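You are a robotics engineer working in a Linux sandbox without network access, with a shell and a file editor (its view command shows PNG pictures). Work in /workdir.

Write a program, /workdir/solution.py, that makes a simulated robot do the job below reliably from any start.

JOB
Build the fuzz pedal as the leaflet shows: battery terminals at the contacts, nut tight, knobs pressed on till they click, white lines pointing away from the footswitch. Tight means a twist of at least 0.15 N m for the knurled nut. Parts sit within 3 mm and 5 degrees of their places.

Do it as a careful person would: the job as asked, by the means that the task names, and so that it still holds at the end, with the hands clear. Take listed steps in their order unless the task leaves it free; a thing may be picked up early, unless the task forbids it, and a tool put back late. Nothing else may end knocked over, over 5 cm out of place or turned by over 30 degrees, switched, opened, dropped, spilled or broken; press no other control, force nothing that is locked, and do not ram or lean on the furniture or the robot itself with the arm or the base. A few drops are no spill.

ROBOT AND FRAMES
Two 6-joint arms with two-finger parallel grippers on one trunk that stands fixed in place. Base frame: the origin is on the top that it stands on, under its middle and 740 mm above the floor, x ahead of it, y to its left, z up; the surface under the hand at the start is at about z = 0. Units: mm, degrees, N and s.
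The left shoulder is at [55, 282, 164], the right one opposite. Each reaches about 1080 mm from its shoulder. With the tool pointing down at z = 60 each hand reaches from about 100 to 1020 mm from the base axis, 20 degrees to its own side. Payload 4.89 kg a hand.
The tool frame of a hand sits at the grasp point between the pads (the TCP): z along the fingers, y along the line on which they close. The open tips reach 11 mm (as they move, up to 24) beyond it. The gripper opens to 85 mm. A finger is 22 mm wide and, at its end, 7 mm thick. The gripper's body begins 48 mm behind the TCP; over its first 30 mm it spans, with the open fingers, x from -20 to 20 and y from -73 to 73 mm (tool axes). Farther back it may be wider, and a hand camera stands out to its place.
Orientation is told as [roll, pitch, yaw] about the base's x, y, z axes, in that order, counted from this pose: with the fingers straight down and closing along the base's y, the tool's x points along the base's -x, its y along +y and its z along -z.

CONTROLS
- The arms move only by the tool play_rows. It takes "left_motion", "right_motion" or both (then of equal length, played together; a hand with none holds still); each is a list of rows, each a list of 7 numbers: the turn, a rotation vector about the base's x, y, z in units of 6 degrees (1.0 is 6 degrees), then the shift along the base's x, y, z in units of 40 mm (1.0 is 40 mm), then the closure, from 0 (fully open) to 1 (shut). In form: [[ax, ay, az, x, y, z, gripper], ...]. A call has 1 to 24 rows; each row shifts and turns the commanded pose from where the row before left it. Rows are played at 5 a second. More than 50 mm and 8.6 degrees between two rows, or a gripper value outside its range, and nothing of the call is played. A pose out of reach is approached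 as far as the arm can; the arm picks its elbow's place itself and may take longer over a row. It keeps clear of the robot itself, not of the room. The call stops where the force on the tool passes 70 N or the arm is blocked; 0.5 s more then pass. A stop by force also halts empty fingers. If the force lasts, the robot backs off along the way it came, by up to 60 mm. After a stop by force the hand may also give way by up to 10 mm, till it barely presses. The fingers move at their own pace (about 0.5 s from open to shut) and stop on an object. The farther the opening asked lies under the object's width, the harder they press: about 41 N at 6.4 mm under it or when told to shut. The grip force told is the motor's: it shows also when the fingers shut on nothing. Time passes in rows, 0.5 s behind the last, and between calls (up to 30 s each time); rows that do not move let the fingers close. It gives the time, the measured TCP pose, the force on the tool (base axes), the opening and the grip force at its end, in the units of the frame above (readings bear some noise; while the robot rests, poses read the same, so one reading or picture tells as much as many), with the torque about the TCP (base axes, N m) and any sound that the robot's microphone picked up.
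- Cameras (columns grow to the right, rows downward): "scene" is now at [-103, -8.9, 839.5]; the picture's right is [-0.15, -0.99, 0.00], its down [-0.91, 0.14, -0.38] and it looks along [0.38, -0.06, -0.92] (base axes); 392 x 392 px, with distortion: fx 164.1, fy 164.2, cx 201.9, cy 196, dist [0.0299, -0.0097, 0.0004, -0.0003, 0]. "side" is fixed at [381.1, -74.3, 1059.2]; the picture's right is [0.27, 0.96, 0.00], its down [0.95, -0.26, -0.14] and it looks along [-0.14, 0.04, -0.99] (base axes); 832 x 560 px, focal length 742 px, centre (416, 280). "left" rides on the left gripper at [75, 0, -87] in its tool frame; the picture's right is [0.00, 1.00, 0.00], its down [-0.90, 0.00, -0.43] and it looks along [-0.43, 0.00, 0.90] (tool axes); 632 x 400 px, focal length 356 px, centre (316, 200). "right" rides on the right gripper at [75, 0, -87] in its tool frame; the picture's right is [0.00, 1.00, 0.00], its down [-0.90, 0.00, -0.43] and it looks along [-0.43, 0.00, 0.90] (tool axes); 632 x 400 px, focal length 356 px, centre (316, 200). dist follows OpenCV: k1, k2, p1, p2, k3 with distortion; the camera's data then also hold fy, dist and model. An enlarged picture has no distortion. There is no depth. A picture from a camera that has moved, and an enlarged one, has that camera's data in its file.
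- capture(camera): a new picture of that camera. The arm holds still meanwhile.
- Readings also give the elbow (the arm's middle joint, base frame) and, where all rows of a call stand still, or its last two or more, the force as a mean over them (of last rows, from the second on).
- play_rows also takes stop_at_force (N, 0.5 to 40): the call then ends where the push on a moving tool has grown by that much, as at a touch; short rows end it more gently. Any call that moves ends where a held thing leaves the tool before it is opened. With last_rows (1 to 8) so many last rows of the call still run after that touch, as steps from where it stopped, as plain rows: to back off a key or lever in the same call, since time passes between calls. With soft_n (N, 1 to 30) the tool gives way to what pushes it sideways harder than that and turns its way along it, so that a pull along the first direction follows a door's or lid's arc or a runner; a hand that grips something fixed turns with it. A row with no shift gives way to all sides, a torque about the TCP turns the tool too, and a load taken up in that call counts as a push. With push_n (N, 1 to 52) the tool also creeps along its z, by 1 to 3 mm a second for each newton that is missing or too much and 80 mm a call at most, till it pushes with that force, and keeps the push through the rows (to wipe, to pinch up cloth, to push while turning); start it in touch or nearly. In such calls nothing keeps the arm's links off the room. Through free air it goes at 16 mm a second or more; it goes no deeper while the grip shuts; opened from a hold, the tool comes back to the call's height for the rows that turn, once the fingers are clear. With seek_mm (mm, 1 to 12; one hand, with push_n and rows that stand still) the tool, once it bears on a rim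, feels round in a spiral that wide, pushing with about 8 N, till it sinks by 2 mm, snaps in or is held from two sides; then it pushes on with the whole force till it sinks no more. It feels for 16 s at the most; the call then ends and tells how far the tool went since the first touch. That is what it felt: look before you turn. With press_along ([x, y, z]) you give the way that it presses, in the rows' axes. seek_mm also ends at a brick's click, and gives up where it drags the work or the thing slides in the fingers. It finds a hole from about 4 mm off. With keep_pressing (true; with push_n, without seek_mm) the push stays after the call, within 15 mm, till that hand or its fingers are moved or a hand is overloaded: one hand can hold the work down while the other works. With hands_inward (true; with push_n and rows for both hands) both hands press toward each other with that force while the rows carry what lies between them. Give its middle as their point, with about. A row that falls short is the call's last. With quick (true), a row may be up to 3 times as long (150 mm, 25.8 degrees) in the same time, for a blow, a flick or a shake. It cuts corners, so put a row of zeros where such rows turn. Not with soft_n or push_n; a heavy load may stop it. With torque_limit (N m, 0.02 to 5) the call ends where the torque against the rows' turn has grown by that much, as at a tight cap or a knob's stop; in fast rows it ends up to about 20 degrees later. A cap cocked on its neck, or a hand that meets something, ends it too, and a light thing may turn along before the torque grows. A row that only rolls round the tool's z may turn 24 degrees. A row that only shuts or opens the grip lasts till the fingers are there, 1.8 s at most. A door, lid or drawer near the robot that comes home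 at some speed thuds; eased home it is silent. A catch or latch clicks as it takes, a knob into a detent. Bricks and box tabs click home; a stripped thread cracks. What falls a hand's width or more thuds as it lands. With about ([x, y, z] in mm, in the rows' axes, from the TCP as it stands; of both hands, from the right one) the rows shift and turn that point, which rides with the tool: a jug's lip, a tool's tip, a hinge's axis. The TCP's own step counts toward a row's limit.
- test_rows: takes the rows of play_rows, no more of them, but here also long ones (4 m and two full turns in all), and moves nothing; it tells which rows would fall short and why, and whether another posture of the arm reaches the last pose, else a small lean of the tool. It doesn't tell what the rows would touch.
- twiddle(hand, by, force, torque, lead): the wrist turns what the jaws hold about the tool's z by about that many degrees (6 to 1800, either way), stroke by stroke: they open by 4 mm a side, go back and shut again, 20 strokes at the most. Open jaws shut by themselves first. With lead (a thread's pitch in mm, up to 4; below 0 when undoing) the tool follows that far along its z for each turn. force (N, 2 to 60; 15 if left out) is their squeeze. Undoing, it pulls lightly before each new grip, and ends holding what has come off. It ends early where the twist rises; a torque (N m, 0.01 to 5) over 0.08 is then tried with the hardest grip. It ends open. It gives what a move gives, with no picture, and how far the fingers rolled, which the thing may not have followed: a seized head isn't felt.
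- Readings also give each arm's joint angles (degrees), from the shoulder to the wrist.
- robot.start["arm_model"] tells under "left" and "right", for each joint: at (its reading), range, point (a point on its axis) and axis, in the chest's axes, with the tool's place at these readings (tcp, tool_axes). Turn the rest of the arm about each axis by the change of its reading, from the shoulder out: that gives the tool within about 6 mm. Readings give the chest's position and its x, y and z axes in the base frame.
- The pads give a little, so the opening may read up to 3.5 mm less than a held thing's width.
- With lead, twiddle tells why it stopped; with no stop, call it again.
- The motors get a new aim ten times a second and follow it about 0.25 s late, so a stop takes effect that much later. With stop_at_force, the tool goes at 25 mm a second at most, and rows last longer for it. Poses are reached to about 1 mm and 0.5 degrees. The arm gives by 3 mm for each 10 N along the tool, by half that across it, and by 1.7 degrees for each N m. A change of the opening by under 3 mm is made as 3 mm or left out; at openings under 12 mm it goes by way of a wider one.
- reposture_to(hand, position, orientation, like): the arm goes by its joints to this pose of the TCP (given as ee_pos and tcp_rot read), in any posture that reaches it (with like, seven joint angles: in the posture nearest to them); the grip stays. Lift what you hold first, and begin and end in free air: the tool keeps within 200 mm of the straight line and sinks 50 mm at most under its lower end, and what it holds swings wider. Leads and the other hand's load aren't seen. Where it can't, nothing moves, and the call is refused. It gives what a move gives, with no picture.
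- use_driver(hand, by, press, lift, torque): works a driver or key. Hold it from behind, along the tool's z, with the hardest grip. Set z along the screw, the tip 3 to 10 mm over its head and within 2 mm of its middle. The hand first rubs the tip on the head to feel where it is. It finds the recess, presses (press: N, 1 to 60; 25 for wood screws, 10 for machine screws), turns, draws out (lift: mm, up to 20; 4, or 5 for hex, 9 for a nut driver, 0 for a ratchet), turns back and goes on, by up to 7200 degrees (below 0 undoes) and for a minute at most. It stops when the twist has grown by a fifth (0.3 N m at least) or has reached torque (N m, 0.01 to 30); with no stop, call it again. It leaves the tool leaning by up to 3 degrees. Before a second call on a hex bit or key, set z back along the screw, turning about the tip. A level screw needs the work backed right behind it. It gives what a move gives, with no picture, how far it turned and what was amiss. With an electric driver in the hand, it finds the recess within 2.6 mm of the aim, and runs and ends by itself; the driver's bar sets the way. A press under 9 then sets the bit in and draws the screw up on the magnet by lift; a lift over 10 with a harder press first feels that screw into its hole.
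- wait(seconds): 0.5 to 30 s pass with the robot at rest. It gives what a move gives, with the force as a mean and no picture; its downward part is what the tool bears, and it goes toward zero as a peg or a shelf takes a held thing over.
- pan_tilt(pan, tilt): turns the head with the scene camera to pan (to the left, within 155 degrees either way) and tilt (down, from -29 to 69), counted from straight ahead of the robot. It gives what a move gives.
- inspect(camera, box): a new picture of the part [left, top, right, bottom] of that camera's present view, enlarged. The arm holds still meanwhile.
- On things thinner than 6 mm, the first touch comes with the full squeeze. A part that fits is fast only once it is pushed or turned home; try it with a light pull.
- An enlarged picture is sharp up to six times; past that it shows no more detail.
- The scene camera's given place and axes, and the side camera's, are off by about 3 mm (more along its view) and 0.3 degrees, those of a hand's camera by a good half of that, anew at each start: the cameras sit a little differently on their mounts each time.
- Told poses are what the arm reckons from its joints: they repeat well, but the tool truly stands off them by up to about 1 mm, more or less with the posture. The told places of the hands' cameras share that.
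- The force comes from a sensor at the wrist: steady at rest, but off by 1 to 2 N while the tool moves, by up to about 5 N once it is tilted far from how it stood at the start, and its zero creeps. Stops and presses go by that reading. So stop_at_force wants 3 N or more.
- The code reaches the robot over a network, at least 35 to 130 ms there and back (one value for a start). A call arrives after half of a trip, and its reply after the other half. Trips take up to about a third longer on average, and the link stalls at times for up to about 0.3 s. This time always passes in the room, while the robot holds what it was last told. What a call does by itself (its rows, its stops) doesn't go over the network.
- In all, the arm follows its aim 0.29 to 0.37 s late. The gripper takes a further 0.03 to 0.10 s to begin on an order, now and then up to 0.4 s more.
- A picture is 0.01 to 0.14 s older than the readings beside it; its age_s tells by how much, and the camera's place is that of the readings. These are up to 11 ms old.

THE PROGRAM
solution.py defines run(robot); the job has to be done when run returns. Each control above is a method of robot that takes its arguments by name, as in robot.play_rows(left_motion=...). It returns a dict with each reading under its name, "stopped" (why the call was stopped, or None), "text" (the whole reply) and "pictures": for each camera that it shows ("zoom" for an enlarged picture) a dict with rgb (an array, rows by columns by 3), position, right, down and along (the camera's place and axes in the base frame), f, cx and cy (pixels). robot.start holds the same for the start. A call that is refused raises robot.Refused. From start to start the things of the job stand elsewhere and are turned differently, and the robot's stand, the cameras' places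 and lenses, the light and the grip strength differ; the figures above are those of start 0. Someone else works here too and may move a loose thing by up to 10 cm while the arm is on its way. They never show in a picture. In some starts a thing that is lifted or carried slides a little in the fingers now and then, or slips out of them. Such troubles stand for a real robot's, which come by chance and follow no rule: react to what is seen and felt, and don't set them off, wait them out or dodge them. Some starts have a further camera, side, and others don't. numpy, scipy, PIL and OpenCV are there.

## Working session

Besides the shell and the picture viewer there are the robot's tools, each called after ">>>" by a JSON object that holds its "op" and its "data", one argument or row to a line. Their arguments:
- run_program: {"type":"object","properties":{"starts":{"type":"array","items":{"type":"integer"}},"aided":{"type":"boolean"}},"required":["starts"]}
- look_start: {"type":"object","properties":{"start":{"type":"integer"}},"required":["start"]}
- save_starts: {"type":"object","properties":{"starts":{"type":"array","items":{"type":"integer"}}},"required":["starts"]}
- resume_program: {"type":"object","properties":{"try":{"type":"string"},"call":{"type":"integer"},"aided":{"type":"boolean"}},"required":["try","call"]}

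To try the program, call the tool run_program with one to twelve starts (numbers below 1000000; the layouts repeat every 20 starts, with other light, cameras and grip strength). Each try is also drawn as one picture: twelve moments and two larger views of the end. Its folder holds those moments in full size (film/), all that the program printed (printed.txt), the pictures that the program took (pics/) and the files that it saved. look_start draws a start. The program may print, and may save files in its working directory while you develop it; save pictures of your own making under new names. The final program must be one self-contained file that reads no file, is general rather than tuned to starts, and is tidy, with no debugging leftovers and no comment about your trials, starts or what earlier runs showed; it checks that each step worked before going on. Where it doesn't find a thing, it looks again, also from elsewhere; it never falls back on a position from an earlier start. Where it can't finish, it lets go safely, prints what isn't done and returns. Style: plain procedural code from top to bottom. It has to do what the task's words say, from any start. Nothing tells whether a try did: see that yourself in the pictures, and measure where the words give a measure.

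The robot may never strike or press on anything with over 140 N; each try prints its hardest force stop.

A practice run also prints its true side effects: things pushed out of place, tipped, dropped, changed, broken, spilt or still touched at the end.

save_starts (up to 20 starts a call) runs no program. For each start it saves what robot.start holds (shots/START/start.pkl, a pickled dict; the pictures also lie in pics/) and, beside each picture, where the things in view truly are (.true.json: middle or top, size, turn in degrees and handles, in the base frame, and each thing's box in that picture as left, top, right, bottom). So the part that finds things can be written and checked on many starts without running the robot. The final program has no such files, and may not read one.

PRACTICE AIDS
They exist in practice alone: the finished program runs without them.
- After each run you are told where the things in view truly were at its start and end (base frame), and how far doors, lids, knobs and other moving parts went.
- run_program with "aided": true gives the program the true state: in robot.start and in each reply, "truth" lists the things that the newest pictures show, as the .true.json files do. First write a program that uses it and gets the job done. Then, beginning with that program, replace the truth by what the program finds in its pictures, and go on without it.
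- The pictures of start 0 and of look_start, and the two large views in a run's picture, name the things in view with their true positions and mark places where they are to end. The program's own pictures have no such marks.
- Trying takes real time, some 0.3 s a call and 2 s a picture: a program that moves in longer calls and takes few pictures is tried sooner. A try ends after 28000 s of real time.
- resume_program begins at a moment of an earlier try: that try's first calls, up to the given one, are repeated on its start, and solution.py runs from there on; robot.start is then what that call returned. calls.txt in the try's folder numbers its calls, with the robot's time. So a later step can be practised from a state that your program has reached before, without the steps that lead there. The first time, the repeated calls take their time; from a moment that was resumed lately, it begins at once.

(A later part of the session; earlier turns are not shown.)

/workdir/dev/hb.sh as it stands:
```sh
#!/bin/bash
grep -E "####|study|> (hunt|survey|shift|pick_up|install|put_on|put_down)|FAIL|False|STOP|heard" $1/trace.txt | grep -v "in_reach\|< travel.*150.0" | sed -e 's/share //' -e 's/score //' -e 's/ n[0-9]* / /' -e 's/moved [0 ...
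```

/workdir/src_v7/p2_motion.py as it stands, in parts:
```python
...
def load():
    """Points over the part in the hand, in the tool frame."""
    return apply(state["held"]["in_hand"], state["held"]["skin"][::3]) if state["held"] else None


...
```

View /tmp/m.png

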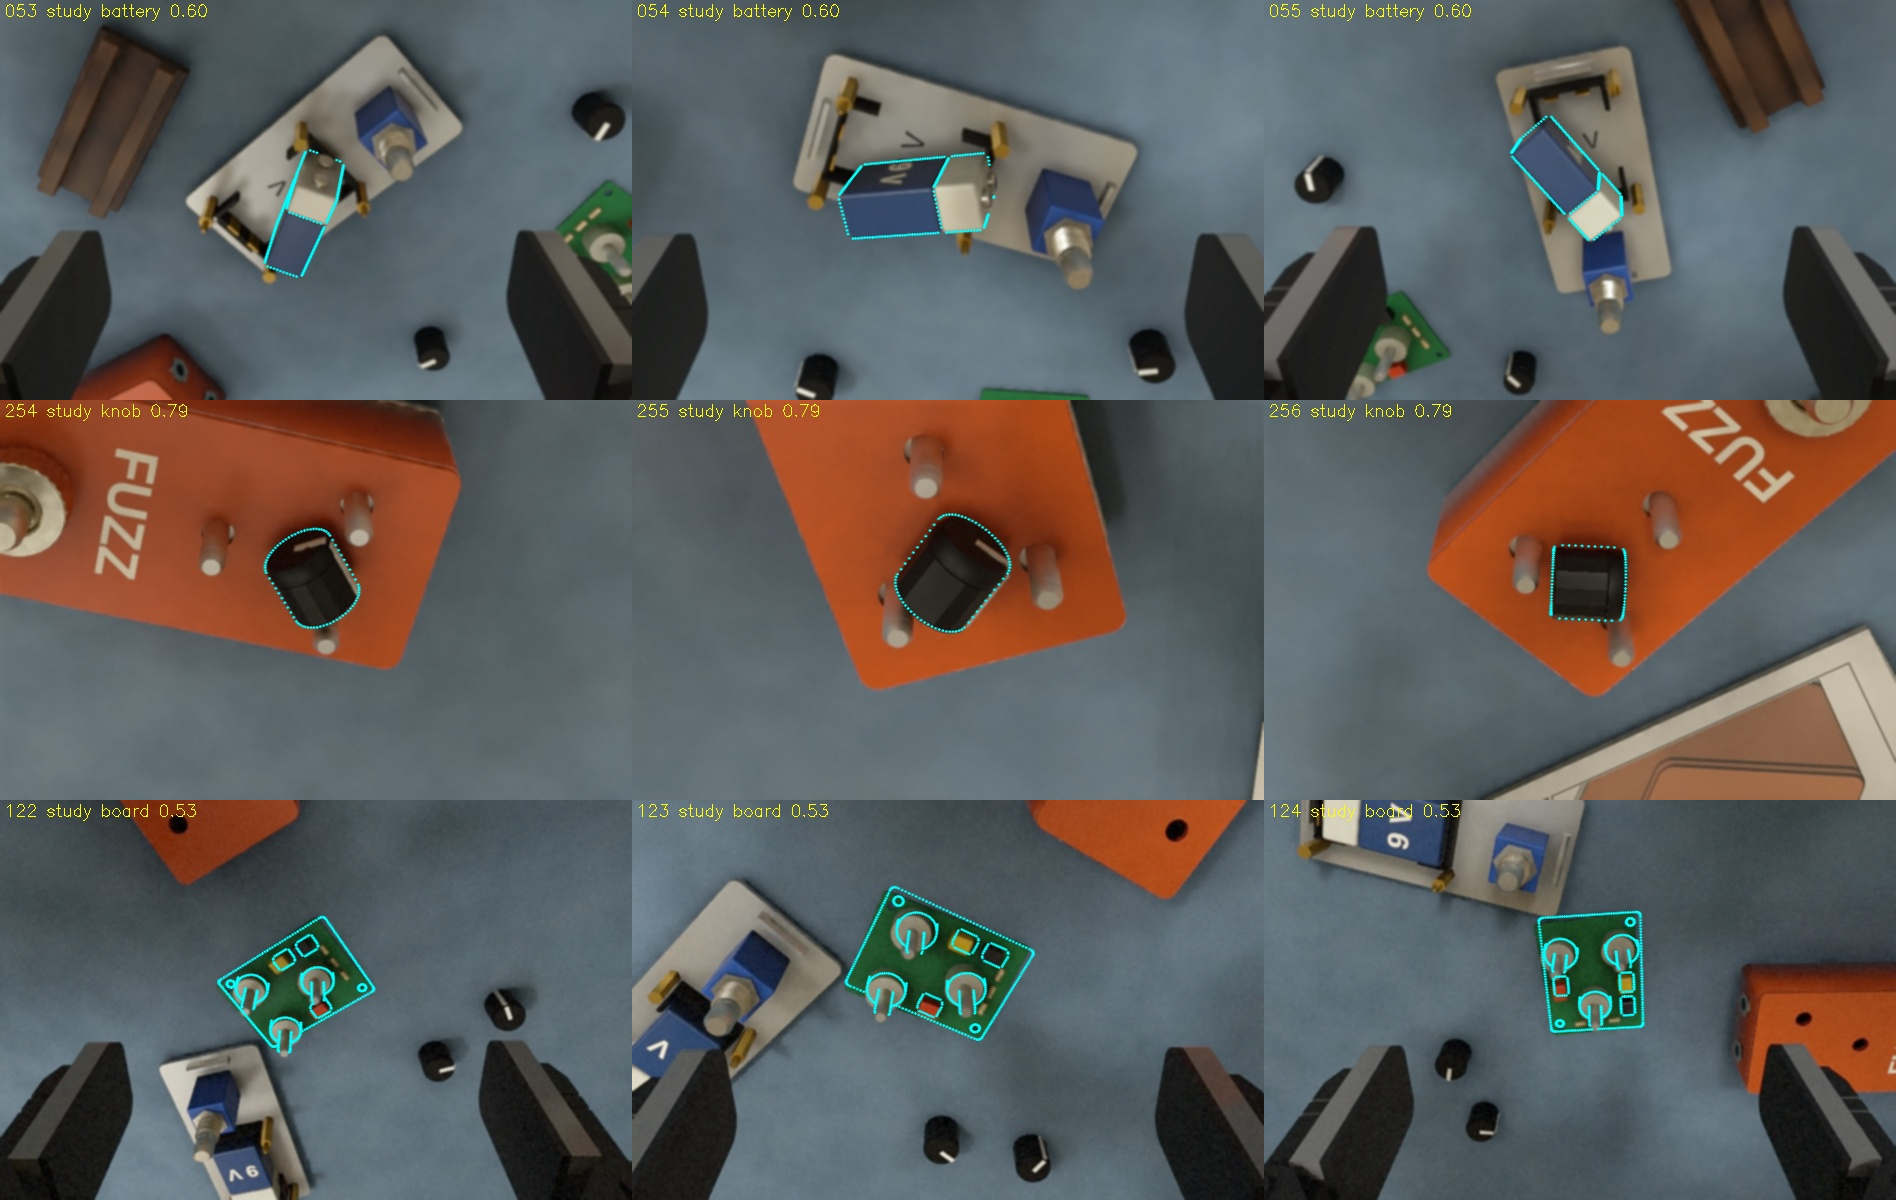

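```bash
cd /workdir && for t in runs/0[2-4]*/trace.txt; do if ! grep -q '#### dropped' $t; then n=$(grep -c 'left the tool' $t); if [ $n -gt 0 ]; then echo "== $t"; grep -E 'left the tool|study|> install' $t | grep -A1 -B1 'left the tool' | grep -v '^--' | sed -E 's/F \[.*STOP/STOP/; s/\(left hand\).*//; s/\(right hand\).*//; s/v[0-9]+ v[0-9]+ cpu [0-9]+//' | cut -c1-130; fi; fi; done | head -150; ls runs | wc -l
```

```text
== runs/023_start0/trace.txt
131 > install nut (0.0 -38.0 38.6|0.0 t0.0) t=130
264   . l 1 (269.2 -74.1 77.7|177.6 t0.2) STOP stopped in row 1 
340   . l 1 (271.5 -76.7 71.6|67.1 t0.0) STOP stopped in row 1 
344   . l 1 (271.8 -76.9 71.8|67.5 t0.2) STOP stopped in row 1 
351 > install knob (0.0 8.0 41.3|0.0 t0.0) t=438
== runs/024_start40/trace.txt
152 > install nut (0.0 -38.0 38.6|0.0 t0.0) t=156
251   . l 1 (274.3 -77.8 72.0|-82.4 t0.1) STOP stopped in row 1 
259   . l 1 (273.5 -77.8 71.9|-82.3 t0.2) STOP stopped in row 1 
263   . l 1 (273.9 -78.5 71.8|-82.4 t0.1) STOP stopped in row 1 
270 > install knob (0.0 8.0 41.3|0.0 t0.0) t=374
== runs/024_start41/trace.txt
132 > install nut (0.0 -38.0 38.6|0.0 t0.0) t=128
182   . l 1 (196.4 -31.4 77.2|173.3 t0.3) STOP stopped in row 1 
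226   . l 1 (195.8 -33.3 72.8|173.6 t0.3) STOP stopped in row 1 
242   . l 1 (197.1 -32.3 72.0|-86.3 t0.2) STOP stopped in row 1 
250   . l 1 (196.9 -31.4 72.0|-86.5 t0.1) STOP stopped in row 1 
265   . l 1 (197.7 -32.4 72.0|-86.3 t0.4) STOP stopped in row 1 
269   . l 1 (197.4 -31.7 72.6|-86.5 t0.1) STOP stopped in row 1 
273   . l 1 (197.2 -31.0 71.8|-86.5 t0.1) STOP stopped in row 1 
277   . l 1 (196.9 -31.4 72.5|-86.5 t0.3) STOP stopped in row 1 
284 > install knob (0.0 8.0 41.3|0.0 t0.0) t=403
== runs/028_start43/trace.txt
148 > install nut (0.0 -38.0 38.6|0.0 t0.0) t=156
293    . r 3 (379.5 -75.1 74.7|26.8 t0.0) STOP stopped in row 3 
298    . r 3 (379.7 -75.6 74.6|27.4 t0.3) STOP stopped in row 3 
305 > install knob (0.0 8.0 41.3|0.0 t0.0) t=425
== runs/028_start44/trace.txt
171 > install nut (0.0 -38.0 38.6|0.0 t0.0) t=162
243   . l 1 (211.6 -111.1 75.1|170.0 t0.3) STOP stopped in row 1 
305    . l 3 (213.1 -112.1 74.5|-93.4 t0.3) STOP stopped in row 3 
310    . l 3 (213.4 -111.1 74.4|-93.5 t0.2) STOP stopped in row 3 
314    . l 24 (213.3 -111.2 71.6|-93.4 t0.6) STOP stopped in row 24 
315    . l 1 (212.7 -111.1 71.6|-93.3 t0.6) STOP stopped in row 1 
331    . l 3 (214.0 -111.4 74.4|-94.0 t0.3) STOP stopped in row 3 
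336    . l 3 (213.9 -111.0 74.7|-93.3 t0.1) STOP stopped in row 3 
341    . l 3 (212.9 -111.4 74.6|-93.4 t0.2) STOP stopped in row 3 
348 > install knob (0.0 8.0 41.3|0.0 t0.0) t=465
== runs/028_start45/trace.txt
168 > install nut (0.0 -38.0 38.6|0.0 t0.0) t=168
239   . r 1 (220.0 -1.1 74.8|-78.2 t0.1) STOP stopped in row 1 
244   . r 1 (219.9 -0.9 73.9|-78.1 t0.3) STOP stopped in row 1 
259   . r 1 (220.5 -1.6 72.8|-78.3 t0.2) STOP stopped in row 1 
281    . r 3 (220.4 0.4 75.1|48.2 t0.2) STOP stopped in row 3 
286    . r 3 (219.7 -0.1 75.0|48.4 t0.0) STOP stopped in row 3 
293 > install knob (0.0 8.0 41.3|0.0 t0.0) t=382
== runs/028_start46/trace.txt
141 > install nut (0.0 -38.0 38.6|0.0 t0.0) t=138
484   . l 9 (286.9 14.0 118.5|-53.9 t0.7) STOP stopped in row 6 
== runs/028_start47/trace.txt
146 > install nut (0.0 -38.0 38.6|0.0 t0.0) t=152
251   . l 1 (356.7 -135.1 76.6|-179.3 t0.1) STOP stopped in row 1 
256   . l 1 (356.6 -135.1 75.8|-179.5 t0.0) STOP stopped in row 1 
276   . l 1 (356.8 -136.3 74.4|-179.6 t0.2) STOP stopped in row 1 
281   . l 1 (356.9 -136.0 73.7|-179.4 t0.3) STOP stopped in row 1 
318    . l 3 (357.1 -136.9 75.1|-82.9 t0.3) STOP stopped in row 3 
323    . l 3 (357.1 -136.0 75.1|-82.9 t0.2) STOP stopped in row 3 
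328    . l 3 (357.5 -136.3 75.1|-82.8 t0.1) STOP stopped in row 3 
344    . l 3 (357.0 -135.9 73.9|-83.2 t0.4) STOP stopped in row 3 
349    . l 3 (357.0 -136.3 75.4|-83.0 t0.3) STOP stopped in row 3 
354    . l 3 (357.2 -136.9 74.9|-82.8 t0.1) STOP stopped in row 3 
361 > install knob (0.0 8.0 41.3|0.0 t0.0) t=503
== runs/031_start49/trace.txt
168 > install nut (0.0 -38.0 38.6|0.0 t0.0) t=164
306    . l 3 (113.7 -256.6 74.9|-111.8 t0.1) STOP stopped in row 3 
314    . l 3 (113.8 -256.5 74.9|-111.7 t0.1) STOP stopped in row 3 
321 > install knob (0.0 8.0 41.3|0.0 t0.0) t=435
== runs/031_start50/trace.txt
134 > install nut (0.0 -38.0 38.6|0.0 t0.0) t=137
251    . l 4 (213.3 -130.3 72.2|-98.1 t0.3) STOP stopped in row 4 
260    . l 3 (213.0 -130.7 74.3|-98.1 t0.1) STOP stopped in row 3 
267 > install knob (0.0 8.0 41.3|0.0 t0.0) t=359
== runs/031_start51/trace.txt
142 > install nut (0.0 -38.0 38.6|0.0 t0.0) t=141
260    . r 3 (207.7 2.7 74.4|46.3 t0.3) STOP stopped in row 3 
268    . r 3 (207.8 2.6 75.6|46.4 t0.1) STOP stopped in row 3 
275 > install knob (0.0 8.0 41.3|0.0 t0.0) t=364
== runs/031_start52/trace.txt
36 > install battery (0.0 19.0 5.6|0.0 t0.0) t=25
61   . r 10 (441.1 60.6 135.7|147.4 t0.2) STOP stopped in row 10 
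128 > install board (0.0 21.0 24.6|0.0 t0.0) t=112
189 > install nut (0.0 -38.0 38.6|0.0 t0.0) t=180
308    . r 4 (475.7 -6.2 71.9|14.5 t0.7) STOP stopped in row 4 
317    . r 3 (475.1 -4.9 74.5|14.5 t0.2) STOP stopped in row 3 
324 > install knob (0.0 8.0 41.3|0.0 t0.0) t=408
== runs/031_start53/trace.txt
39 > install battery (0.0 19.0 5.6|0.0 t0.0) t=27
64   . r 24 (131.1 165.5 107.4|130.6 t0.3) STOP stopped in row 5 
133 > install board (0.0 21.0 24.6|0.0 t0.0) t=127
204 > install nut (0.0 -38.0 38.6|0.0 t0.0) t=223
320    . l 4 (266.9 24.6 72.0|-82.5 t0.5) STOP stopped in row 4 
327    . l 4 (266.0 25.2 72.0|-84.4 t0.4) STOP stopped in row 4 
335 > install knob (0.0 8.0 41.3|0.0 t0.0) t=464
== runs/031_start54/trace.txt
147 > install nut (0.0 -38.0 38.6|0.0 t0.0) t=154
273    . r 3 (351.2 -36.3 74.4|29.5 t0.1) STOP stopped in row 3 
280 > install knob (0.0 8.0 41.3|0.0 t0.0) t=385
== runs/031_start55/trace.txt
154 > install nut (0.0 -38.0 38.6|0.0 t0.0) t=160
201   . l 1 (158.1 -233.6 76.0|160.2 t0.1) STOP stopped in row 1 
268    . l 4 (158.5 -235.4 71.6|-91.2 t0.9) STOP stopped in row 4 
276    . l 4 (157.8 -236.7 71.9|-107.1 t1.0) STOP stopped in row 4 
284 > install knob (0.0 8.0 41.3|0.0 t0.0) t=384
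== runs/031_start57/trace.txt
37 > install battery (0.0 19.0 5.6|0.0 t0.0) t=25
54   . l 9 (118.0 54.0 109.9|-123.2 t0.2) STOP stopped in row 4 
== runs/031_start58/trace.txt
175 > install nut (0.0 -38.0 38.6|0.0 t0.0) t=171
218   . l 1 (370.2 42.1 77.8|-164.8 t0.2) STOP stopped in row 1 
223   . l 1 (369.7 42.2 77.1|-164.5 t0.2) STOP stopped in row 1 
300    . l 4 (371.5 40.1 71.8|-81.0 t0.7) STOP stopped in row 4 
308 > install knob (0.0 8.0 41.3|0.0 t0.0) t=398
== runs/031_start59/trace.txt
141 > install nut (0.0 -38.0 38.6|0.0 t0.0) t=149
257    . l 2 (213.6 125.2 74.7|-85.8 t0.2) STOP stopped in row 2 
272 > install knob (0.0 8.0 41.3|0.0 t0.0) t=380
== runs/031_start68/trace.txt
173 > install nut (0.0 -38.0 38.6|0.0 t0.0) t=175
239   . l 1 (288.7 -108.8 74.4|177.0 t0.1) STOP stopped in row 1 
286    . l 4 (290.5 -109.6 71.8|-72.9 t0.9) STOP stopped in row 4 
302 > install knob (0.0 8.0 41.3|0.0 t0.0) t=402
== runs/032_start40/trace.txt
99   . l 13 (326.2 -27.0 104.5|-71.0 t2.5) STOP stopped in row 6 
809  . l 13 (375.8 -5.5 104.8|-100.2 t19.6) STOP stopped in row 3 
== runs/032_start43/trace.txt
126  . r 13 (217.8 202.0 105.2|-180.0 t2.5) STOP stopped in row 6 
== runs/035_start52/trace.txt
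190 > install nut (0.0 -38.0 38.6|0.0 t0.0) t=193
316    . r 3 (475.0 -6.0 74.0|14.5 t0.2) STOP stopped in row 3 
323 > install knob (0.0 8.0 41.3|0.0 t0.0) t=422
336   . r 15 (479.3 -117.0 117.1|39.4 t0.2) STOP stopped in row 8 
407 > install knob (-15.0 38.0 41.3|0.0 t0.0) t=501
== runs/035_start53/trace.txt
185 > install nut (0.0 -38.0 38.6|0.0 t0.0) t=210
263   . l 1 (264.4 26.2 73.9|-174.9 t0.1) STOP stopped in row 1 
311    . l 3 (265.5 26.3 74.6|-92.3 t0.3) STOP stopped in row 3 
318 > install knob (0.0 8.0 41.3|0.0 t0.0) t=448
== runs/035_start56/trace.txt
157 > install nut (0.0 -38.0 38.6|0.0 t0.0) t=175
281    . l 3 (115.5 -62.4 74.7|-115.0 t0.1) STOP stopped in row 3 
289    . l 3 (115.4 -62.0 74.4|-115.1 t0.1) STOP stopped in row 3 
296 > install knob (0.0 8.0 41.3|0.0 t0.0) t=418
== runs/035_start57/trace.txt
105 > install shell (0.0 0.0 5.6|0.0 t0.0) t=102
118   . l 8 (220.0 -144.0 134.1|-93.1 t0.3) STOP stopped in row 8 
== runs/035_start60/trace.txt
136 > install nut (0.0 -38.0 38.6|0.0 t0.0) t=133
182   . l 1 (270.2 -73.8 76.1|177.2 t0.2) STOP stopped in row 1 
252    . l 3 (271.3 -75.6 74.4|-90.0 t0.1) STOP stopped in row 3 
141
```

```bash
cd /workdir && dev/hb.sh runs/045_start59 | cut -c1-150 | head -75; grep -n "STOP" runs/045_start47/trace.txt | grep -v "force on the tool ch" | cut -c1-220; python3 -c "
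import json,glob
for f in sorted(glob.glob('shots/*19/pics/*scene*.true.json')+glob.glob('shots/19/*.true.json'))[:1]:
    print([(q['name'],q['centre'],q['yaw']) for q in json.load(open(f)) if 'rest' in q['name']])"
```

```text
10 > survey left t=11
40 > install battery (0.0 19.0 5.6|0.0 t0.0) t=27
44 > pick_up left battery (0.0 1.8 27.1|-90.0 t0.0) 26.5 46.5 t=31
55 > put_on left (0.0 19.0 5.6|0.0 t0.0) t=44
57 #### dropped battery row 3 of 7
58 < travel left (213.7 166.6 135.0|-18.3 t0.1) = False
58 < see_pedal left (157.7 143.1 32.9|-18.3 t0.1) = False
58 < put_on = False
60 > hunt battery [6] t=49
98 study battery [204. 36. 18.] 0.68 (212.1 21.2 0.0|40.2 t0.0) v030 v035 cpu 17 err [ 0.3 0.1 -0.2] 0.2 tt0
98 > pick_up left battery (0.0 0.0 31.5|180.0 t0.0) 51 57 t=87
109 > put_on left (0.0 19.0 5.6|0.0 t0.0) t=117
111 . l 7 (177.3 136.5 135.6|-108.7 t0.1) F [-0.5, -0.2, 0.5] Tz 0.0 w 58.8 0.2 heard: thud
111 #### dropped battery row 5 of 6
112 < travel left (177.4 136.5 135.0|-108.6 t0.1) = False
112 < see_pedal left (158.8 142.7 38.0|-108.6 t0.1) = False
112 < put_on = False
114 > hunt battery [6] t=124
161 study battery [240. 309. 12.] 0.12 (246.0 334.7 26.2|167.9 t116.8) v045 v050 cpu 13 err [ 66.5 222.3 12.8] 116.9 tt0
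180 study battery [237. 252. 66.] 0.06 (220.0 278.6 66.1|147.7 t86.2) v051 v056 cpu 19 err [ 43.7 170.4 58.3] 96.7 tt0
196 study battery [453. 300. 84.] 0.08 (460.0 303.3 93.9|132.6 t117.9) v057 v061 cpu 21 err [275.4 188.8 80.2] 81.6 tt0
202 study battery [39. 60. 84.] 0.37 (45.9 84.3 113.8|116.9 t43.9) v062 v063 cpu 12 err [-146. -23.3 110.3] 65.9 tt0
214 study battery [495. 288. 84.] 0.18 (507.8 310.3 121.8|149.0 t83.4) v064 v067 cpu 24 err [314. 202.9 113.2] 98.0 tt0
226 study battery [243. 381. 6.] 0.13 (262.0 355.9 32.0|-144.2 t148.6) v068 v071 cpu 12 err [ 74. 253.7 16.1] 164.8 tt0
245 study battery [144. 148. 22.] 0.14 (163.1 111.6 33.4|38.7 t63.5) v072 v077 cpu 18 err [-17.7 11.4 28.1] -12.3 tt0
264 study battery [173. 138. 22.] 0.59 (182.5 102.9 4.2|50.9 t48.1) v078 v083 cpu 17 err [0.7 1.7 1.1] -0.1 tt0
264 > shift_part battery 71.48383615501227 t=410
268 > pick_up left battery (-16.8 1.3 15.1|180.0 t52.0) 50.99000000000004 70.99000000000004 t=436
279 > put_down left (210.0 -60.0 4.5|50.6 t20.0) t=451
282 . l 12 stop=4 (203.5 -67.0 28.5|-128.9 t31.8) F [0.3, -0.4, 0.6] Tz 0.06 w 50.8 26.7 STOP row 11 (left hand): the force on the tool
284 > hunt battery [6] t=459
322 study battery [198. -48. 12.] 0.72 (210.0 -59.3 0.0|52.3 t0.0) v093 v098 cpu 14 err [-1. 0.5 -0.2] 0.3 tt0
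322 > pick_up left battery (0.0 1.8 27.1|-90.0 t0.0) 26.5 46.5 t=500
325 < travel left (208.6 -58.2 97.1|-37.7 t0.0) = False
325 < pick_up = False
325 > pick_up left battery (0.0 1.8 27.1|-90.0 t0.0) 26.5 46.5 t=521
336 > put_on left (0.0 19.0 5.6|0.0 t0.0) t=532
339 exam chassis 0.14 0.03 (174.5 131.5 0.0|66.9 t0.0) FAIL v102 err [53.5 68.5 0. ] 15.9 tt0
339 > survey left t=535
374 . l 13 stop=4 (105.9 76.0 33.1|-39.5 t0.3) F [-0.1, 0.1, 0.9] Tz -0.01 w 26.5 27.4 STOP row 12 (left hand): the force on the tool c
383 > install board (0.0 21.0 24.6|0.0 t0.0) t=569
383 > pick_up left board (7.5 2.0 35.5|153.4 t0.0) 39.5 59.5 t=569
394 > put_on left (0.0 21.0 24.6|0.0 t0.0) t=584
396 . l 24 (268.2 -147.8 108.4|49.8 t0.4) F [-0.3, 0.3, 0.0] Tz -0.01 w 0.0 21.8 STOP row 5 (left hand): the held thing left the tool; 
396 #### dropped board row 21 of 24
397 < travel left (98.6 53.0 135.0|-156.5 t0.2) = False
397 < see_pedal left (108.7 83.3 60.9|-156.5 t0.2) = False
397 < put_on = False
399 > hunt board [6] t=590
437 study board [ 252. -195. 12.] 0.67 (252.8 -200.8 2.0|-56.3 t0.1) v131 v136 cpu 35 err [-0.2 0.2 1.6] -0.3 tt0
437 > pick_up left board (-7.5 2.0 35.5|26.6 t0.0) 39.5 59.5 t=628
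448 > put_on left (0.0 21.0 24.6|0.0 t0.0) t=674
458 . l 10 stop=4 (99.2 73.1 61.7|77.1 t0.0) F [-1.1, 0.3, 1.1] Tz 0.0 w 39.5 26.5 STOP row 8 (left hand): the force on the tool change
467 > install shell (0.0 0.0 5.6|0.0 t0.0) t=693
467 > pick_up left shell (0.0 -20.0 31.0|90.0 t0.0) 58 78 t=693
478 > put_on left (0.0 0.0 5.6|0.0 t0.0) t=710
480 #### dropped shell row 18 of 24
481 < travel left (102.3 80.2 135.0|140.9 t0.4) = False
481 < see_pedal left (136.8 51.9 37.1|140.9 t0.4) = False
481 < put_on = False
483 > hunt shell [6] t=720
521 study shell [249. 15. 24.] 0.91 (236.8 10.3 0.1|117.7 t0.0) v155 v160 cpu 10 err [-0.2 0.3 0.6] -0.3 tt0
521 > pick_up left shell (0.0 -20.0 31.0|-90.0 t0.0) 58 78 t=759
533 > put_on left (0.0 0.0 5.6|0.0 t0.0) t=787
535 #### dropped shell row 8 of 11
536 < travel left (191.7 110.6 135.0|-39.2 t0.0) = False
536 < see_pedal left (137.8 51.1 36.4|-39.2 t0.0) = False
536 < put_on = False
538 > hunt shell [6] t=794
572 study shell [195. 165. 48.] 0.90 (206.1 182.0 33.0|88.5 t180.0) v170 v174 cpu 15 err [ 0.1 -1. 0.5] -179.5 tt180
572 > shift_part shell 50.69172665452875 t=823
575 > pick_up right shell (-0.0 -5.5 9.3|-90.0 t38.0) 58.000000000000085 78.00000000000009 t=844
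580 exam shell 0.37 0.57 (208.0 183.3 33.0|122.5 t180.0) FAIL v175 err [2. 0.3 0.5] -145.5 tt180
580 < pick_up = False
580 > hunt shell [6] t=853
294:628   . l 1 (354.1 -134.3 79.8|-179.7 t0.3) F [0.2, 0.4, -0.8] Tz -0.01 w 18.5 0.2 STOP row 1 (left hand): the held thing left the tool; the commanded pose is now the measured one 
300:647   . l 1 (355.0 -135.8 75.0|-179.3 t0.2) F [0.2, 0.4, 0.0] Tz -0.01 w 18.5 0.1 STOP row 1 (left hand): the held thing left the tool; the commanded pose is now the measured one 
302:652   . l 1 (355.4 -135.4 74.1|-179.6 t0.2) F [1.4, 0.5, 1.8] Tz -0.01 w 18.1 0.0 STOP row 1 (left hand): the held thing left the tool; the commanded pose is now the measured one 
308:676   . l 24 push=23 pres=[0, 0, -1] torq=0.1 (355.2 -138.0 72.3|-125.4 t0.1) F [-0.2, 2.5, 2.2] Tz -0.03 w 17.6 0.4 STOP row 22 (left hand): the torque grew by the amount asked; the commanded pose is now the measure
319:697    . l 3 (355.6 -134.4 74.0|-86.6 t0.2) F [0.0, 0.5, -1.2] Tz -0.03 w 14.5 0.1 STOP row 3 (left hand): the held thing left the tool; the commanded pose is now the measured one 
328:705    . l 3 (355.4 -134.4 74.2|-86.6 t0.2) F [0.5, 0.7, -0.1] Tz -0.02 w 14.1 0.0 STOP row 3 (left hand): the held thing left the tool; the commanded pose is now the measured one 
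424:950    . l 14 (331.7 -41.8 46.8|-75.4 t49.7) F [0.5, 4.2, 0.4] Tz 0.11 w 16.4 30.6 STOP row 14 (left hand): the force on the tool passed its limit at 85 N (the readings are from after the stop); the commanded pose isTraceback (most recent call last):
  File "<string>", line 4, in <module>
    print([(q['name'],q['centre'],q['yaw']) for q in json.load(open(f)) if 'rest' in q['name']])
                                                                                     ~^^^^^^^^
TypeError: string indices must be integers, not 'str'
```

View /workdir/runs/045_start59/film.png

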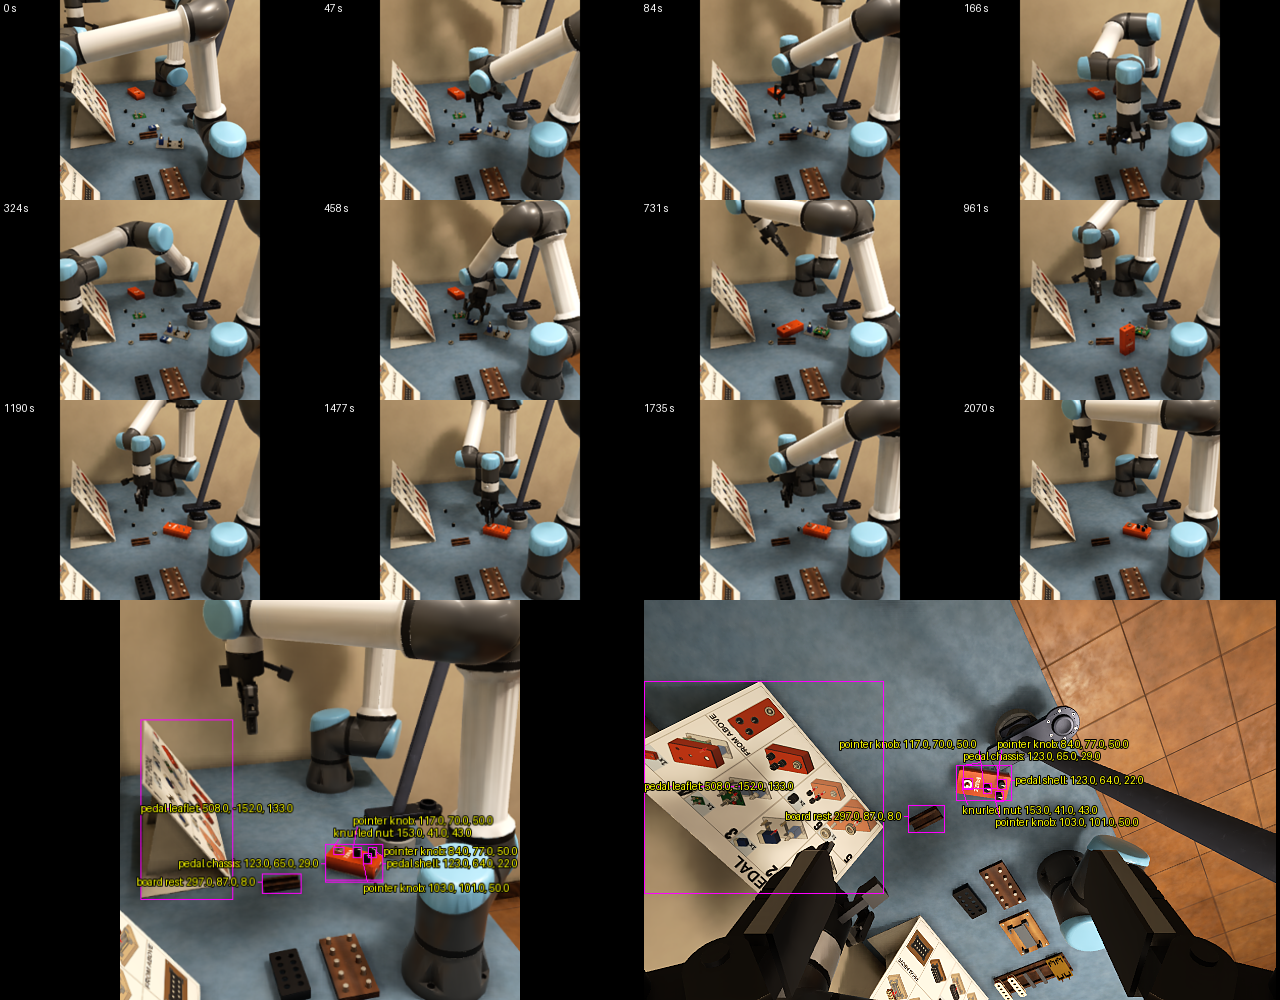

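```bash
cd /workdir && awk '$1>=262 && $1<=340' runs/045_start59/trace.txt | grep -v whole | cut -c1-230; echo; dev/hb.sh runs/045_start59 | awk '$1>=580 && $1<=900' | cut -c1-170;  echo; awk '$1>=935 && $1<=960' runs/045_start47/trace.txt | grep -v whole | cut -c1-200
```

```text
264   study battery [173. 138.  22.] 0.59 (182.5 102.9 4.2|50.9 t48.1) v078 v083 cpu 17 err [0.7 1.7 1.1] -0.1 tt0
264  > shift_part battery 71.48383615501227 t=410
268   > pick_up left battery (-16.8 1.3 15.1|180.0 t52.0) 50.99000000000004 70.99000000000004 t=436
272    exam battery share 0.79 score 0.69 (181.3 101.2 4.2|50.6 t48.1) n150  moved 2.0 0.3  v084 err [-0.4  0.   1.1] -0.4 tt0
274    . l 4 stop=6 (179.9 99.6 57.2|-129.7 t4.0) F [-0.5, 0.3, 0.6] Tz 0.0 w 70.8 0.0  
275    . l 11 stop=6 (181.2 102.7 27.8|-129.7 t4.0) F [-0.5, 0.9, 0.8] Tz 0.0 w 70.8 0.0  
276    exam battery share 0.86 score 0.73 (181.0 100.7 4.2|50.4 t48.1) n146  moved 0.6 0.2  v085 err [-0.7 -0.5  1.1] -0.6 tt0
278    exam battery share 0.89 score 0.67 (180.9 100.7 4.2|50.3 t48.1) n129  moved 0.1 0.1  v086 err [ 0.2 -0.5  1.1] 0.3 tt0
279   > put_down left (210.0 -60.0 4.5|50.6 t20.0) t=451
282    . l 12 stop=4 (203.5 -67.0 28.5|-128.9 t31.8) F [0.3, -0.4, 0.6] Tz 0.06 w 50.8 26.7 STOP row 11 (left hand): the force on the tool changed by as much as was asked; the commanded pose now lies on the row's line, as far alon
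284   > put_aside left t=459
284  > hunt battery [6] t=459
322   study battery [198. -48.  12.] 0.72 (210.0 -59.3 0.0|52.3 t0.0) v093 v098 cpu 14 err [-1.   0.5 -0.2] 0.3 tt0
322  > level_lens left (157.6 143.1 32.7|-18.5 t0.0) t=500
322  > pick_up left battery (0.0 1.8 27.1|-90.0 t0.0) 26.5 46.5 t=500
325   < travel left (208.6 -58.2 97.1|-37.7 t0.0) = False
325  < pick_up = False
325  > level_lens left (157.6 143.1 32.7|-18.5 t0.0) t=521
325  > pick_up left battery (0.0 1.8 27.1|-90.0 t0.0) 26.5 46.5 t=521
329   exam battery share 1.00 score 0.95 (211.2 -59.9 0.0|52.3 t0.0) n179  moved 1.4 0.1  v099 err [ 0.2 -0.1 -0.2] 0.3 tt0
331   . l 3 stop=6 (209.9 -58.8 57.1|-37.8 t0.0) F [-0.6, 0.2, 0.5] Tz -0.02 w 46.0 0.0  
332   . l 10 stop=6 (209.9 -58.9 26.9|-37.8 t0.0) F [-0.9, 0.4, 0.3] Tz 0.0 w 46.0 0.0  
333   exam battery share 0.99 score 0.87 (211.2 -59.8 0.0|52.2 t0.0) n181  moved 0.1 0.0  v100 err [ 0.2 -0.  -0.2] 0.2 tt0
335   exam battery share 1.00 score 0.88 (211.2 -59.9 0.0|52.4 t0.0) n128  moved 0.1 0.1  v101 err [ 1.2 -0.1 -0.2] 0.4 tt0
336  > put_on left (0.0 19.0 5.6|0.0 t0.0) t=532
339   exam chassis share 0.14 score 0.03 (174.5 131.5 0.0|66.9 t0.0) n719  moved 5.7 4.6 FAIL v102 err [53.5 68.5  0. ] 15.9 tt0
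339   > survey left t=535

580 exam shell 0.37 0.57 (208.0 183.3 33.0|122.5 t180.0) FAIL v175 err [2. 0.3 0.5] -145.5 tt180
580 < pick_up = False
580 > hunt shell [6] t=853
620 study shell [189. 183. 18.] 0.86 (206.5 182.4 33.0|-83.8 t180.0) v182 v187 cpu 9 err [ 0.5 -0.6 0.5] 8.2 tt180
620 > shift_part shell 50.69172665452875 t=899
620 > pick_up right shell (-0.0 3.8 9.2|-90.0 t25.0) 58.00000000000003 78.00000000000003 t=899
631 > put_down right (206.5 182.4 64.8|43.2 t80.0) t=921
634 . r 12 stop=4 (199.1 190.8 66.1|133.1 t55.1) F [-0.6, 2.8, -0.9] Tz 0.15 w 58.0 26.8 STOP row 12 (right hand): the force on the too
636 > shift_part shell 50.69172665452875 t=931
636 > pick_up right shell (0.0 46.8 20.3|90.0 t65.0) 58.00000000000006 78.00000000000006 t=931
641 exam shell 0.32 0.18 (207.8 175.0 60.0|-136.9 t90.0) FAIL v191 err [-1.4 9. 0. ] 13.1 tt90
641 < pick_up = False
641 > hunt shell [6] t=941
680 study shell [192. 192. 6.] 0.52 (206.5 162.9 60.0|-150.1 t90.0) v198 v203 cpu 7 err [ 0.3 -0.8 0. ] -0.1 tt90
680 > shift_part shell 50.69172665452875 t=982
680 > pick_up right shell (-0.0 46.8 20.3|90.0 t65.0) 58.000000000000114 78.00000000000011 t=982
692 > put_down right (198.3 177.2 20.5|-150.1 t20.0) t=1007
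695 . r 12 stop=4 (216.4 143.4 54.4|-60.3 t45.4) F [-0.7, 2.4, -2.5] Tz 0.03 w 58.0 27.2 STOP row 12 (right hand): the force on the too
697 > hunt shell [6] t=1016
736 study shell [192. 174. 12.] 0.86 (191.9 186.4 -0.0|-150.5 t0.0) v213 v218 cpu 8 err [-0.1 0.4 0.5] -0.5 tt0
740 > pick_up right shell (0.0 -20.0 31.0|-90.0 t0.0) 58 78 t=1074
751 > put_on right (0.0 0.0 5.6|0.0 t0.0) t=1090
759 exam chassis 0.00 0.00 (120.9 63.4 0.0|51.2 t0.0) FAIL v227 err [-0.1 -0.6 0. ] 0.2 tt0
767 exam chassis 0.00 0.00 (120.7 63.1 0.0|51.1 t0.0) FAIL v231 err [-0.3 -0.9 0. ] 0.1 tt0
770 . r 17 stop=4 (137.1 50.3 38.3|-38.8 t0.2) F [-1.0, -0.3, 0.8] Tz 0.01 w 58.0 26.0 STOP row 16 (right hand): the force on the tool 
779 > install nut (0.0 -38.0 38.6|0.0 t0.0) t=1123
779 > pick_up right nut (0.0 0.0 25.6|0.0 t0.0) 23.5 43.5 t=1123
790 > put_on right (0.0 -38.0 38.6|0.0 t0.0) t=1136
792 #### dropped nut row 6 of 9
793 < travel right (136.8 82.1 135.0|51.2 t0.1) = False
793 < see_pedal right (150.6 38.8 64.0|51.2 t0.1) = False
793 < put_on = False
795 > hunt nut [6] t=1142
834 study nut [222. 36. 6.] 0.93 (221.6 35.5 -0.0|0.0 t0.0) v243 v248 cpu 5 err [ 0.6 0.5 -0.5] 30.0 tt0
834 > pick_up right nut (0.0 0.0 25.6|100.0 t0.0) 23.5 43.5 t=1183
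845 > put_on right (0.0 -38.0 38.6|0.0 t0.0) t=1201
847 #### dropped nut row 7 of 9
848 < travel right (99.2 74.5 135.0|151.6 t0.2) = False
848 < see_pedal right (150.7 38.8 64.4|151.6 t0.2) = False
848 < put_on = False
850 > hunt nut [6] t=1207
886 study nut [135. 63. 48.] 0.75 (135.3 63.7 38.5|30.0 t1.6) v258 v262 cpu 9 err [ 0.4 -0.3 -0. ] 29.0 tt0
886 > pick_up right nut (0.0 0.0 25.6|-60.0 t0.0) 23.5 43.5 t=1250
897 > put_on right (0.0 -38.0 38.6|0.0 t0.0) t=1274

937   study knob [ 399. -261.   12.] 0.87 (398.7 -262.7 16.7|31.9 t180.0) v241 v246 cpu 8 err [-0.3 -0.7  0.4] -149.1 tt180
937  > shift_part knob -79.82133213490881 t=1323
937   > pick_up left knob (6.0 0.0 -11.9|0.0 t25.0) 16.737031002486674 36.737031002486674 t=1323
941    exam knob share 0.82 score 0.82 (400.0 -261.5 16.7|97.9 t180.0) n78  moved 1.8 0.0  v247 err [1.  0.5 0.4] -83.1 tt180
943    . l 4 stop=6 (394.7 -242.5 55.8|-75.1 t24.8) F [0.6, 0.3, -1.1] Tz -0.04 w 36.3 0.0  
944    . l 11 stop=6 (398.2 -254.6 28.8|-75.0 t25.2) F [-0.4, 0.5, -1.0] Tz 0.02 w 36.3 0.2  
945    exam knob share 0.94 score 0.82 (399.9 -260.9 16.7|108.3 t180.0) n78  moved 0.6 0.0  v248 err [0.9 1.1 0.4] -72.7 tt180
947    exam knob share 1.00 score 0.72 (401.0 -260.7 16.7|105.0 t180.0) n57  moved 1.2 0.0  v249 err [1.  1.3 0.4] -76.0 tt180
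948   > put_down left (330.0 -30.0 11.1|-75.0 t80.0) t=1346
950    . l 14 (331.7 -41.8 46.8|-75.4 t49.7) F [0.5, 4.2, 0.4] Tz 0.11 w 16.4 30.6 STOP row 14 (left hand): the force on the tool passed its limit at 85 N (the readings are from after the stop); the c
950    < travel left (331.6 -40.6 35.7|-75.0 t54.8) = False
950   > put_aside left t=1350
950    > put_down left (360.0 -30.0 8.4|-75.6 t90.0) t=1350
950     < travel left (361.9 -41.9 31.0|-75.5 t64.8) = False
950    > put_down left (360.0 -30.0 8.4|-15.6 t90.0) t=1350
950     < travel left (371.3 -34.3 31.0|-15.5 t64.8) = False
950    > put_down left (360.0 -30.0 8.4|-135.6 t90.0) t=1350
950     < travel left (350.6 -37.6 31.0|-135.5 t64.8) = False
950    > put_down left (390.0 -30.0 8.4|-75.6 t90.0) t=1350
950     < travel left (391.9 -41.9 31.0|-75.5 t64.8) = False
950    > put_down left (390.0 -30.0 8.4|-15.6 t90.0) t=1350
950     < travel left (401.3 -34.3 31.0|-15.5 t64.8) = False
950    > put_down left (390.0 -30.0 8.4|-135.6 t90.0) t=1350
950     < travel left (380.6 -37.6 31.0|-135.5 t64.8) = False
950    > put_down left (330.0 -30.0 8.4|-75.6 t90.0) t=1350
950     < travel left (331.9 -41.9 31.0|-75.5 t64.8) = False
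950    > put_down left (330.0 -30.0 8.4|-15.6 t90.0) t=1350
950     < travel left (341.3 -34.3 31.0|-15.5 t64.8) = False
950    > put_down left (330.0 -30.0 8.4|-135.6 t90.0) t=1350
950     < travel left (320.6 -37.6 31.0|-135.5 t64.8) = False
950    > put_down left (390.0 0.0 8.4|-75.6 t90.0) t=1350
950     < travel left (391.9 -11.9 31.0|-75.5 t64.8) = False
950    > put_down left (390.0 0.0 8.4|-15.6 t90.0) t=1350
950     < travel left (401.3 -4.3 31.0|-15.5 t64.8) = False
950    > put_down left (390.0 0.0 8.4|-135.6 t90.0) t=1350
950     < travel left (380.6 -7.6 31.0|-135.5 t64.8) = False
950    > put_down left (360.0 -30.0 12.3|-75.5 t74.9) t=1350
953     . l 12 stop=4 (360.9 -39.9 38.4|-75.5 t50.7) F [0.3, 0.2, 0.1] Tz -0.01 w 16.4 30.7 STOP row 2 (left hand): the force on the tool changed by as much as was asked; the commanded pose now lies o
955  > hunt knob [6] t=1356
```

```bash
cd /workdir && sed -n 318,328p runs/045_start59/calls.txt; diff src_v6/p2_motion.py src/p2_motion.py; for v in 1 2 3 4 5; do grep -A3 "^def hand_balls" src_v$v/p2_motion.py | tail -1; done; grep -h "STOP" runs/04[1-5]*/trace.txt | grep "passed its limit" | cut -c1-170
```

```text
318 490.2 s inspect
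319 490.4 s test_rows
320 496.0 s play_rows
321 499.5 s play_rows
322 499.5 s inspect
323 515.1 s play_rows
324 515.3 s test_rows
325 520.6 s play_rows
326 521.6 s play_rows
327 521.8 s test_rows
328 523.1 s play_rows
80a81
>         body += [chain((x, s * (y + 24), tip - 50), np.add(knuckle, (x, 8 * s, 0)), 8, 4) for x in (-7, 7)]
276c277,279
<     return gap(state["aim"][hand], parking(hand))[0] < 5 or travel(hand, parking(hand))
---
>     if gap(state["aim"][hand], parking(hand))[0] > 8:
>         travel(hand, parking(hand))
>     return gap(state["aim"][hand], parking(hand))[0] <= 8
    body = [chain((50, 0, -108), (50, 0, -108), 14, 1), chain((82, -6, -101), (82, 6, -101), 24, 2)]
    body = [chain((50, 0, -108), (50, 0, -108), 14, 1), chain((82, -6, -101), (82, 6, -101), 24, 2)]
    body = [chain((50, 0, -108), (50, 0, -108), 14, 1), chain((82, -6, -101), (82, 6, -101), 24, 2)]
    body = [chain((50, 0, -108), (50, 0, -108), 14, 1), chain((82, -6, -101), (82, 6, -101), 24, 2)]
    body = [chain((50, 0, -108), (50, 0, -108), 14, 1), chain((82, -6, -101), (82, 6, -101), 24, 2)]
677    . l 7 (264.9 26.2 71.8|-45.2 t0.6) F [-0.8, -0.4, -0.6] Tz 0.02 w 14.0 2.0 STOP row 7 (left hand): the force on the tool passed its limit at 70 N (the readings are
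950    . l 14 (331.7 -41.8 46.8|-75.4 t49.7) F [0.5, 4.2, 0.4] Tz 0.11 w 16.4 30.6 STOP row 14 (left hand): the force on the tool passed its limit at 85 N (the readings a
755    . l 9 (216.3 -130.6 71.8|-50.8 t0.9) F [0.0, 0.1, 1.9] Tz -0.03 w 14.1 0.0 STOP row 9 (left hand): the force on the tool passed its limit at 70 N (the readings are
998    . r 7 (151.9 39.9 71.8|102.2 t0.7) F [-2.2, 0.9, 1.3] Tz -0.01 w 13.2 0.1 STOP row 7 (right hand): the force on the tool passed its limit at 70 N (the readings are
```

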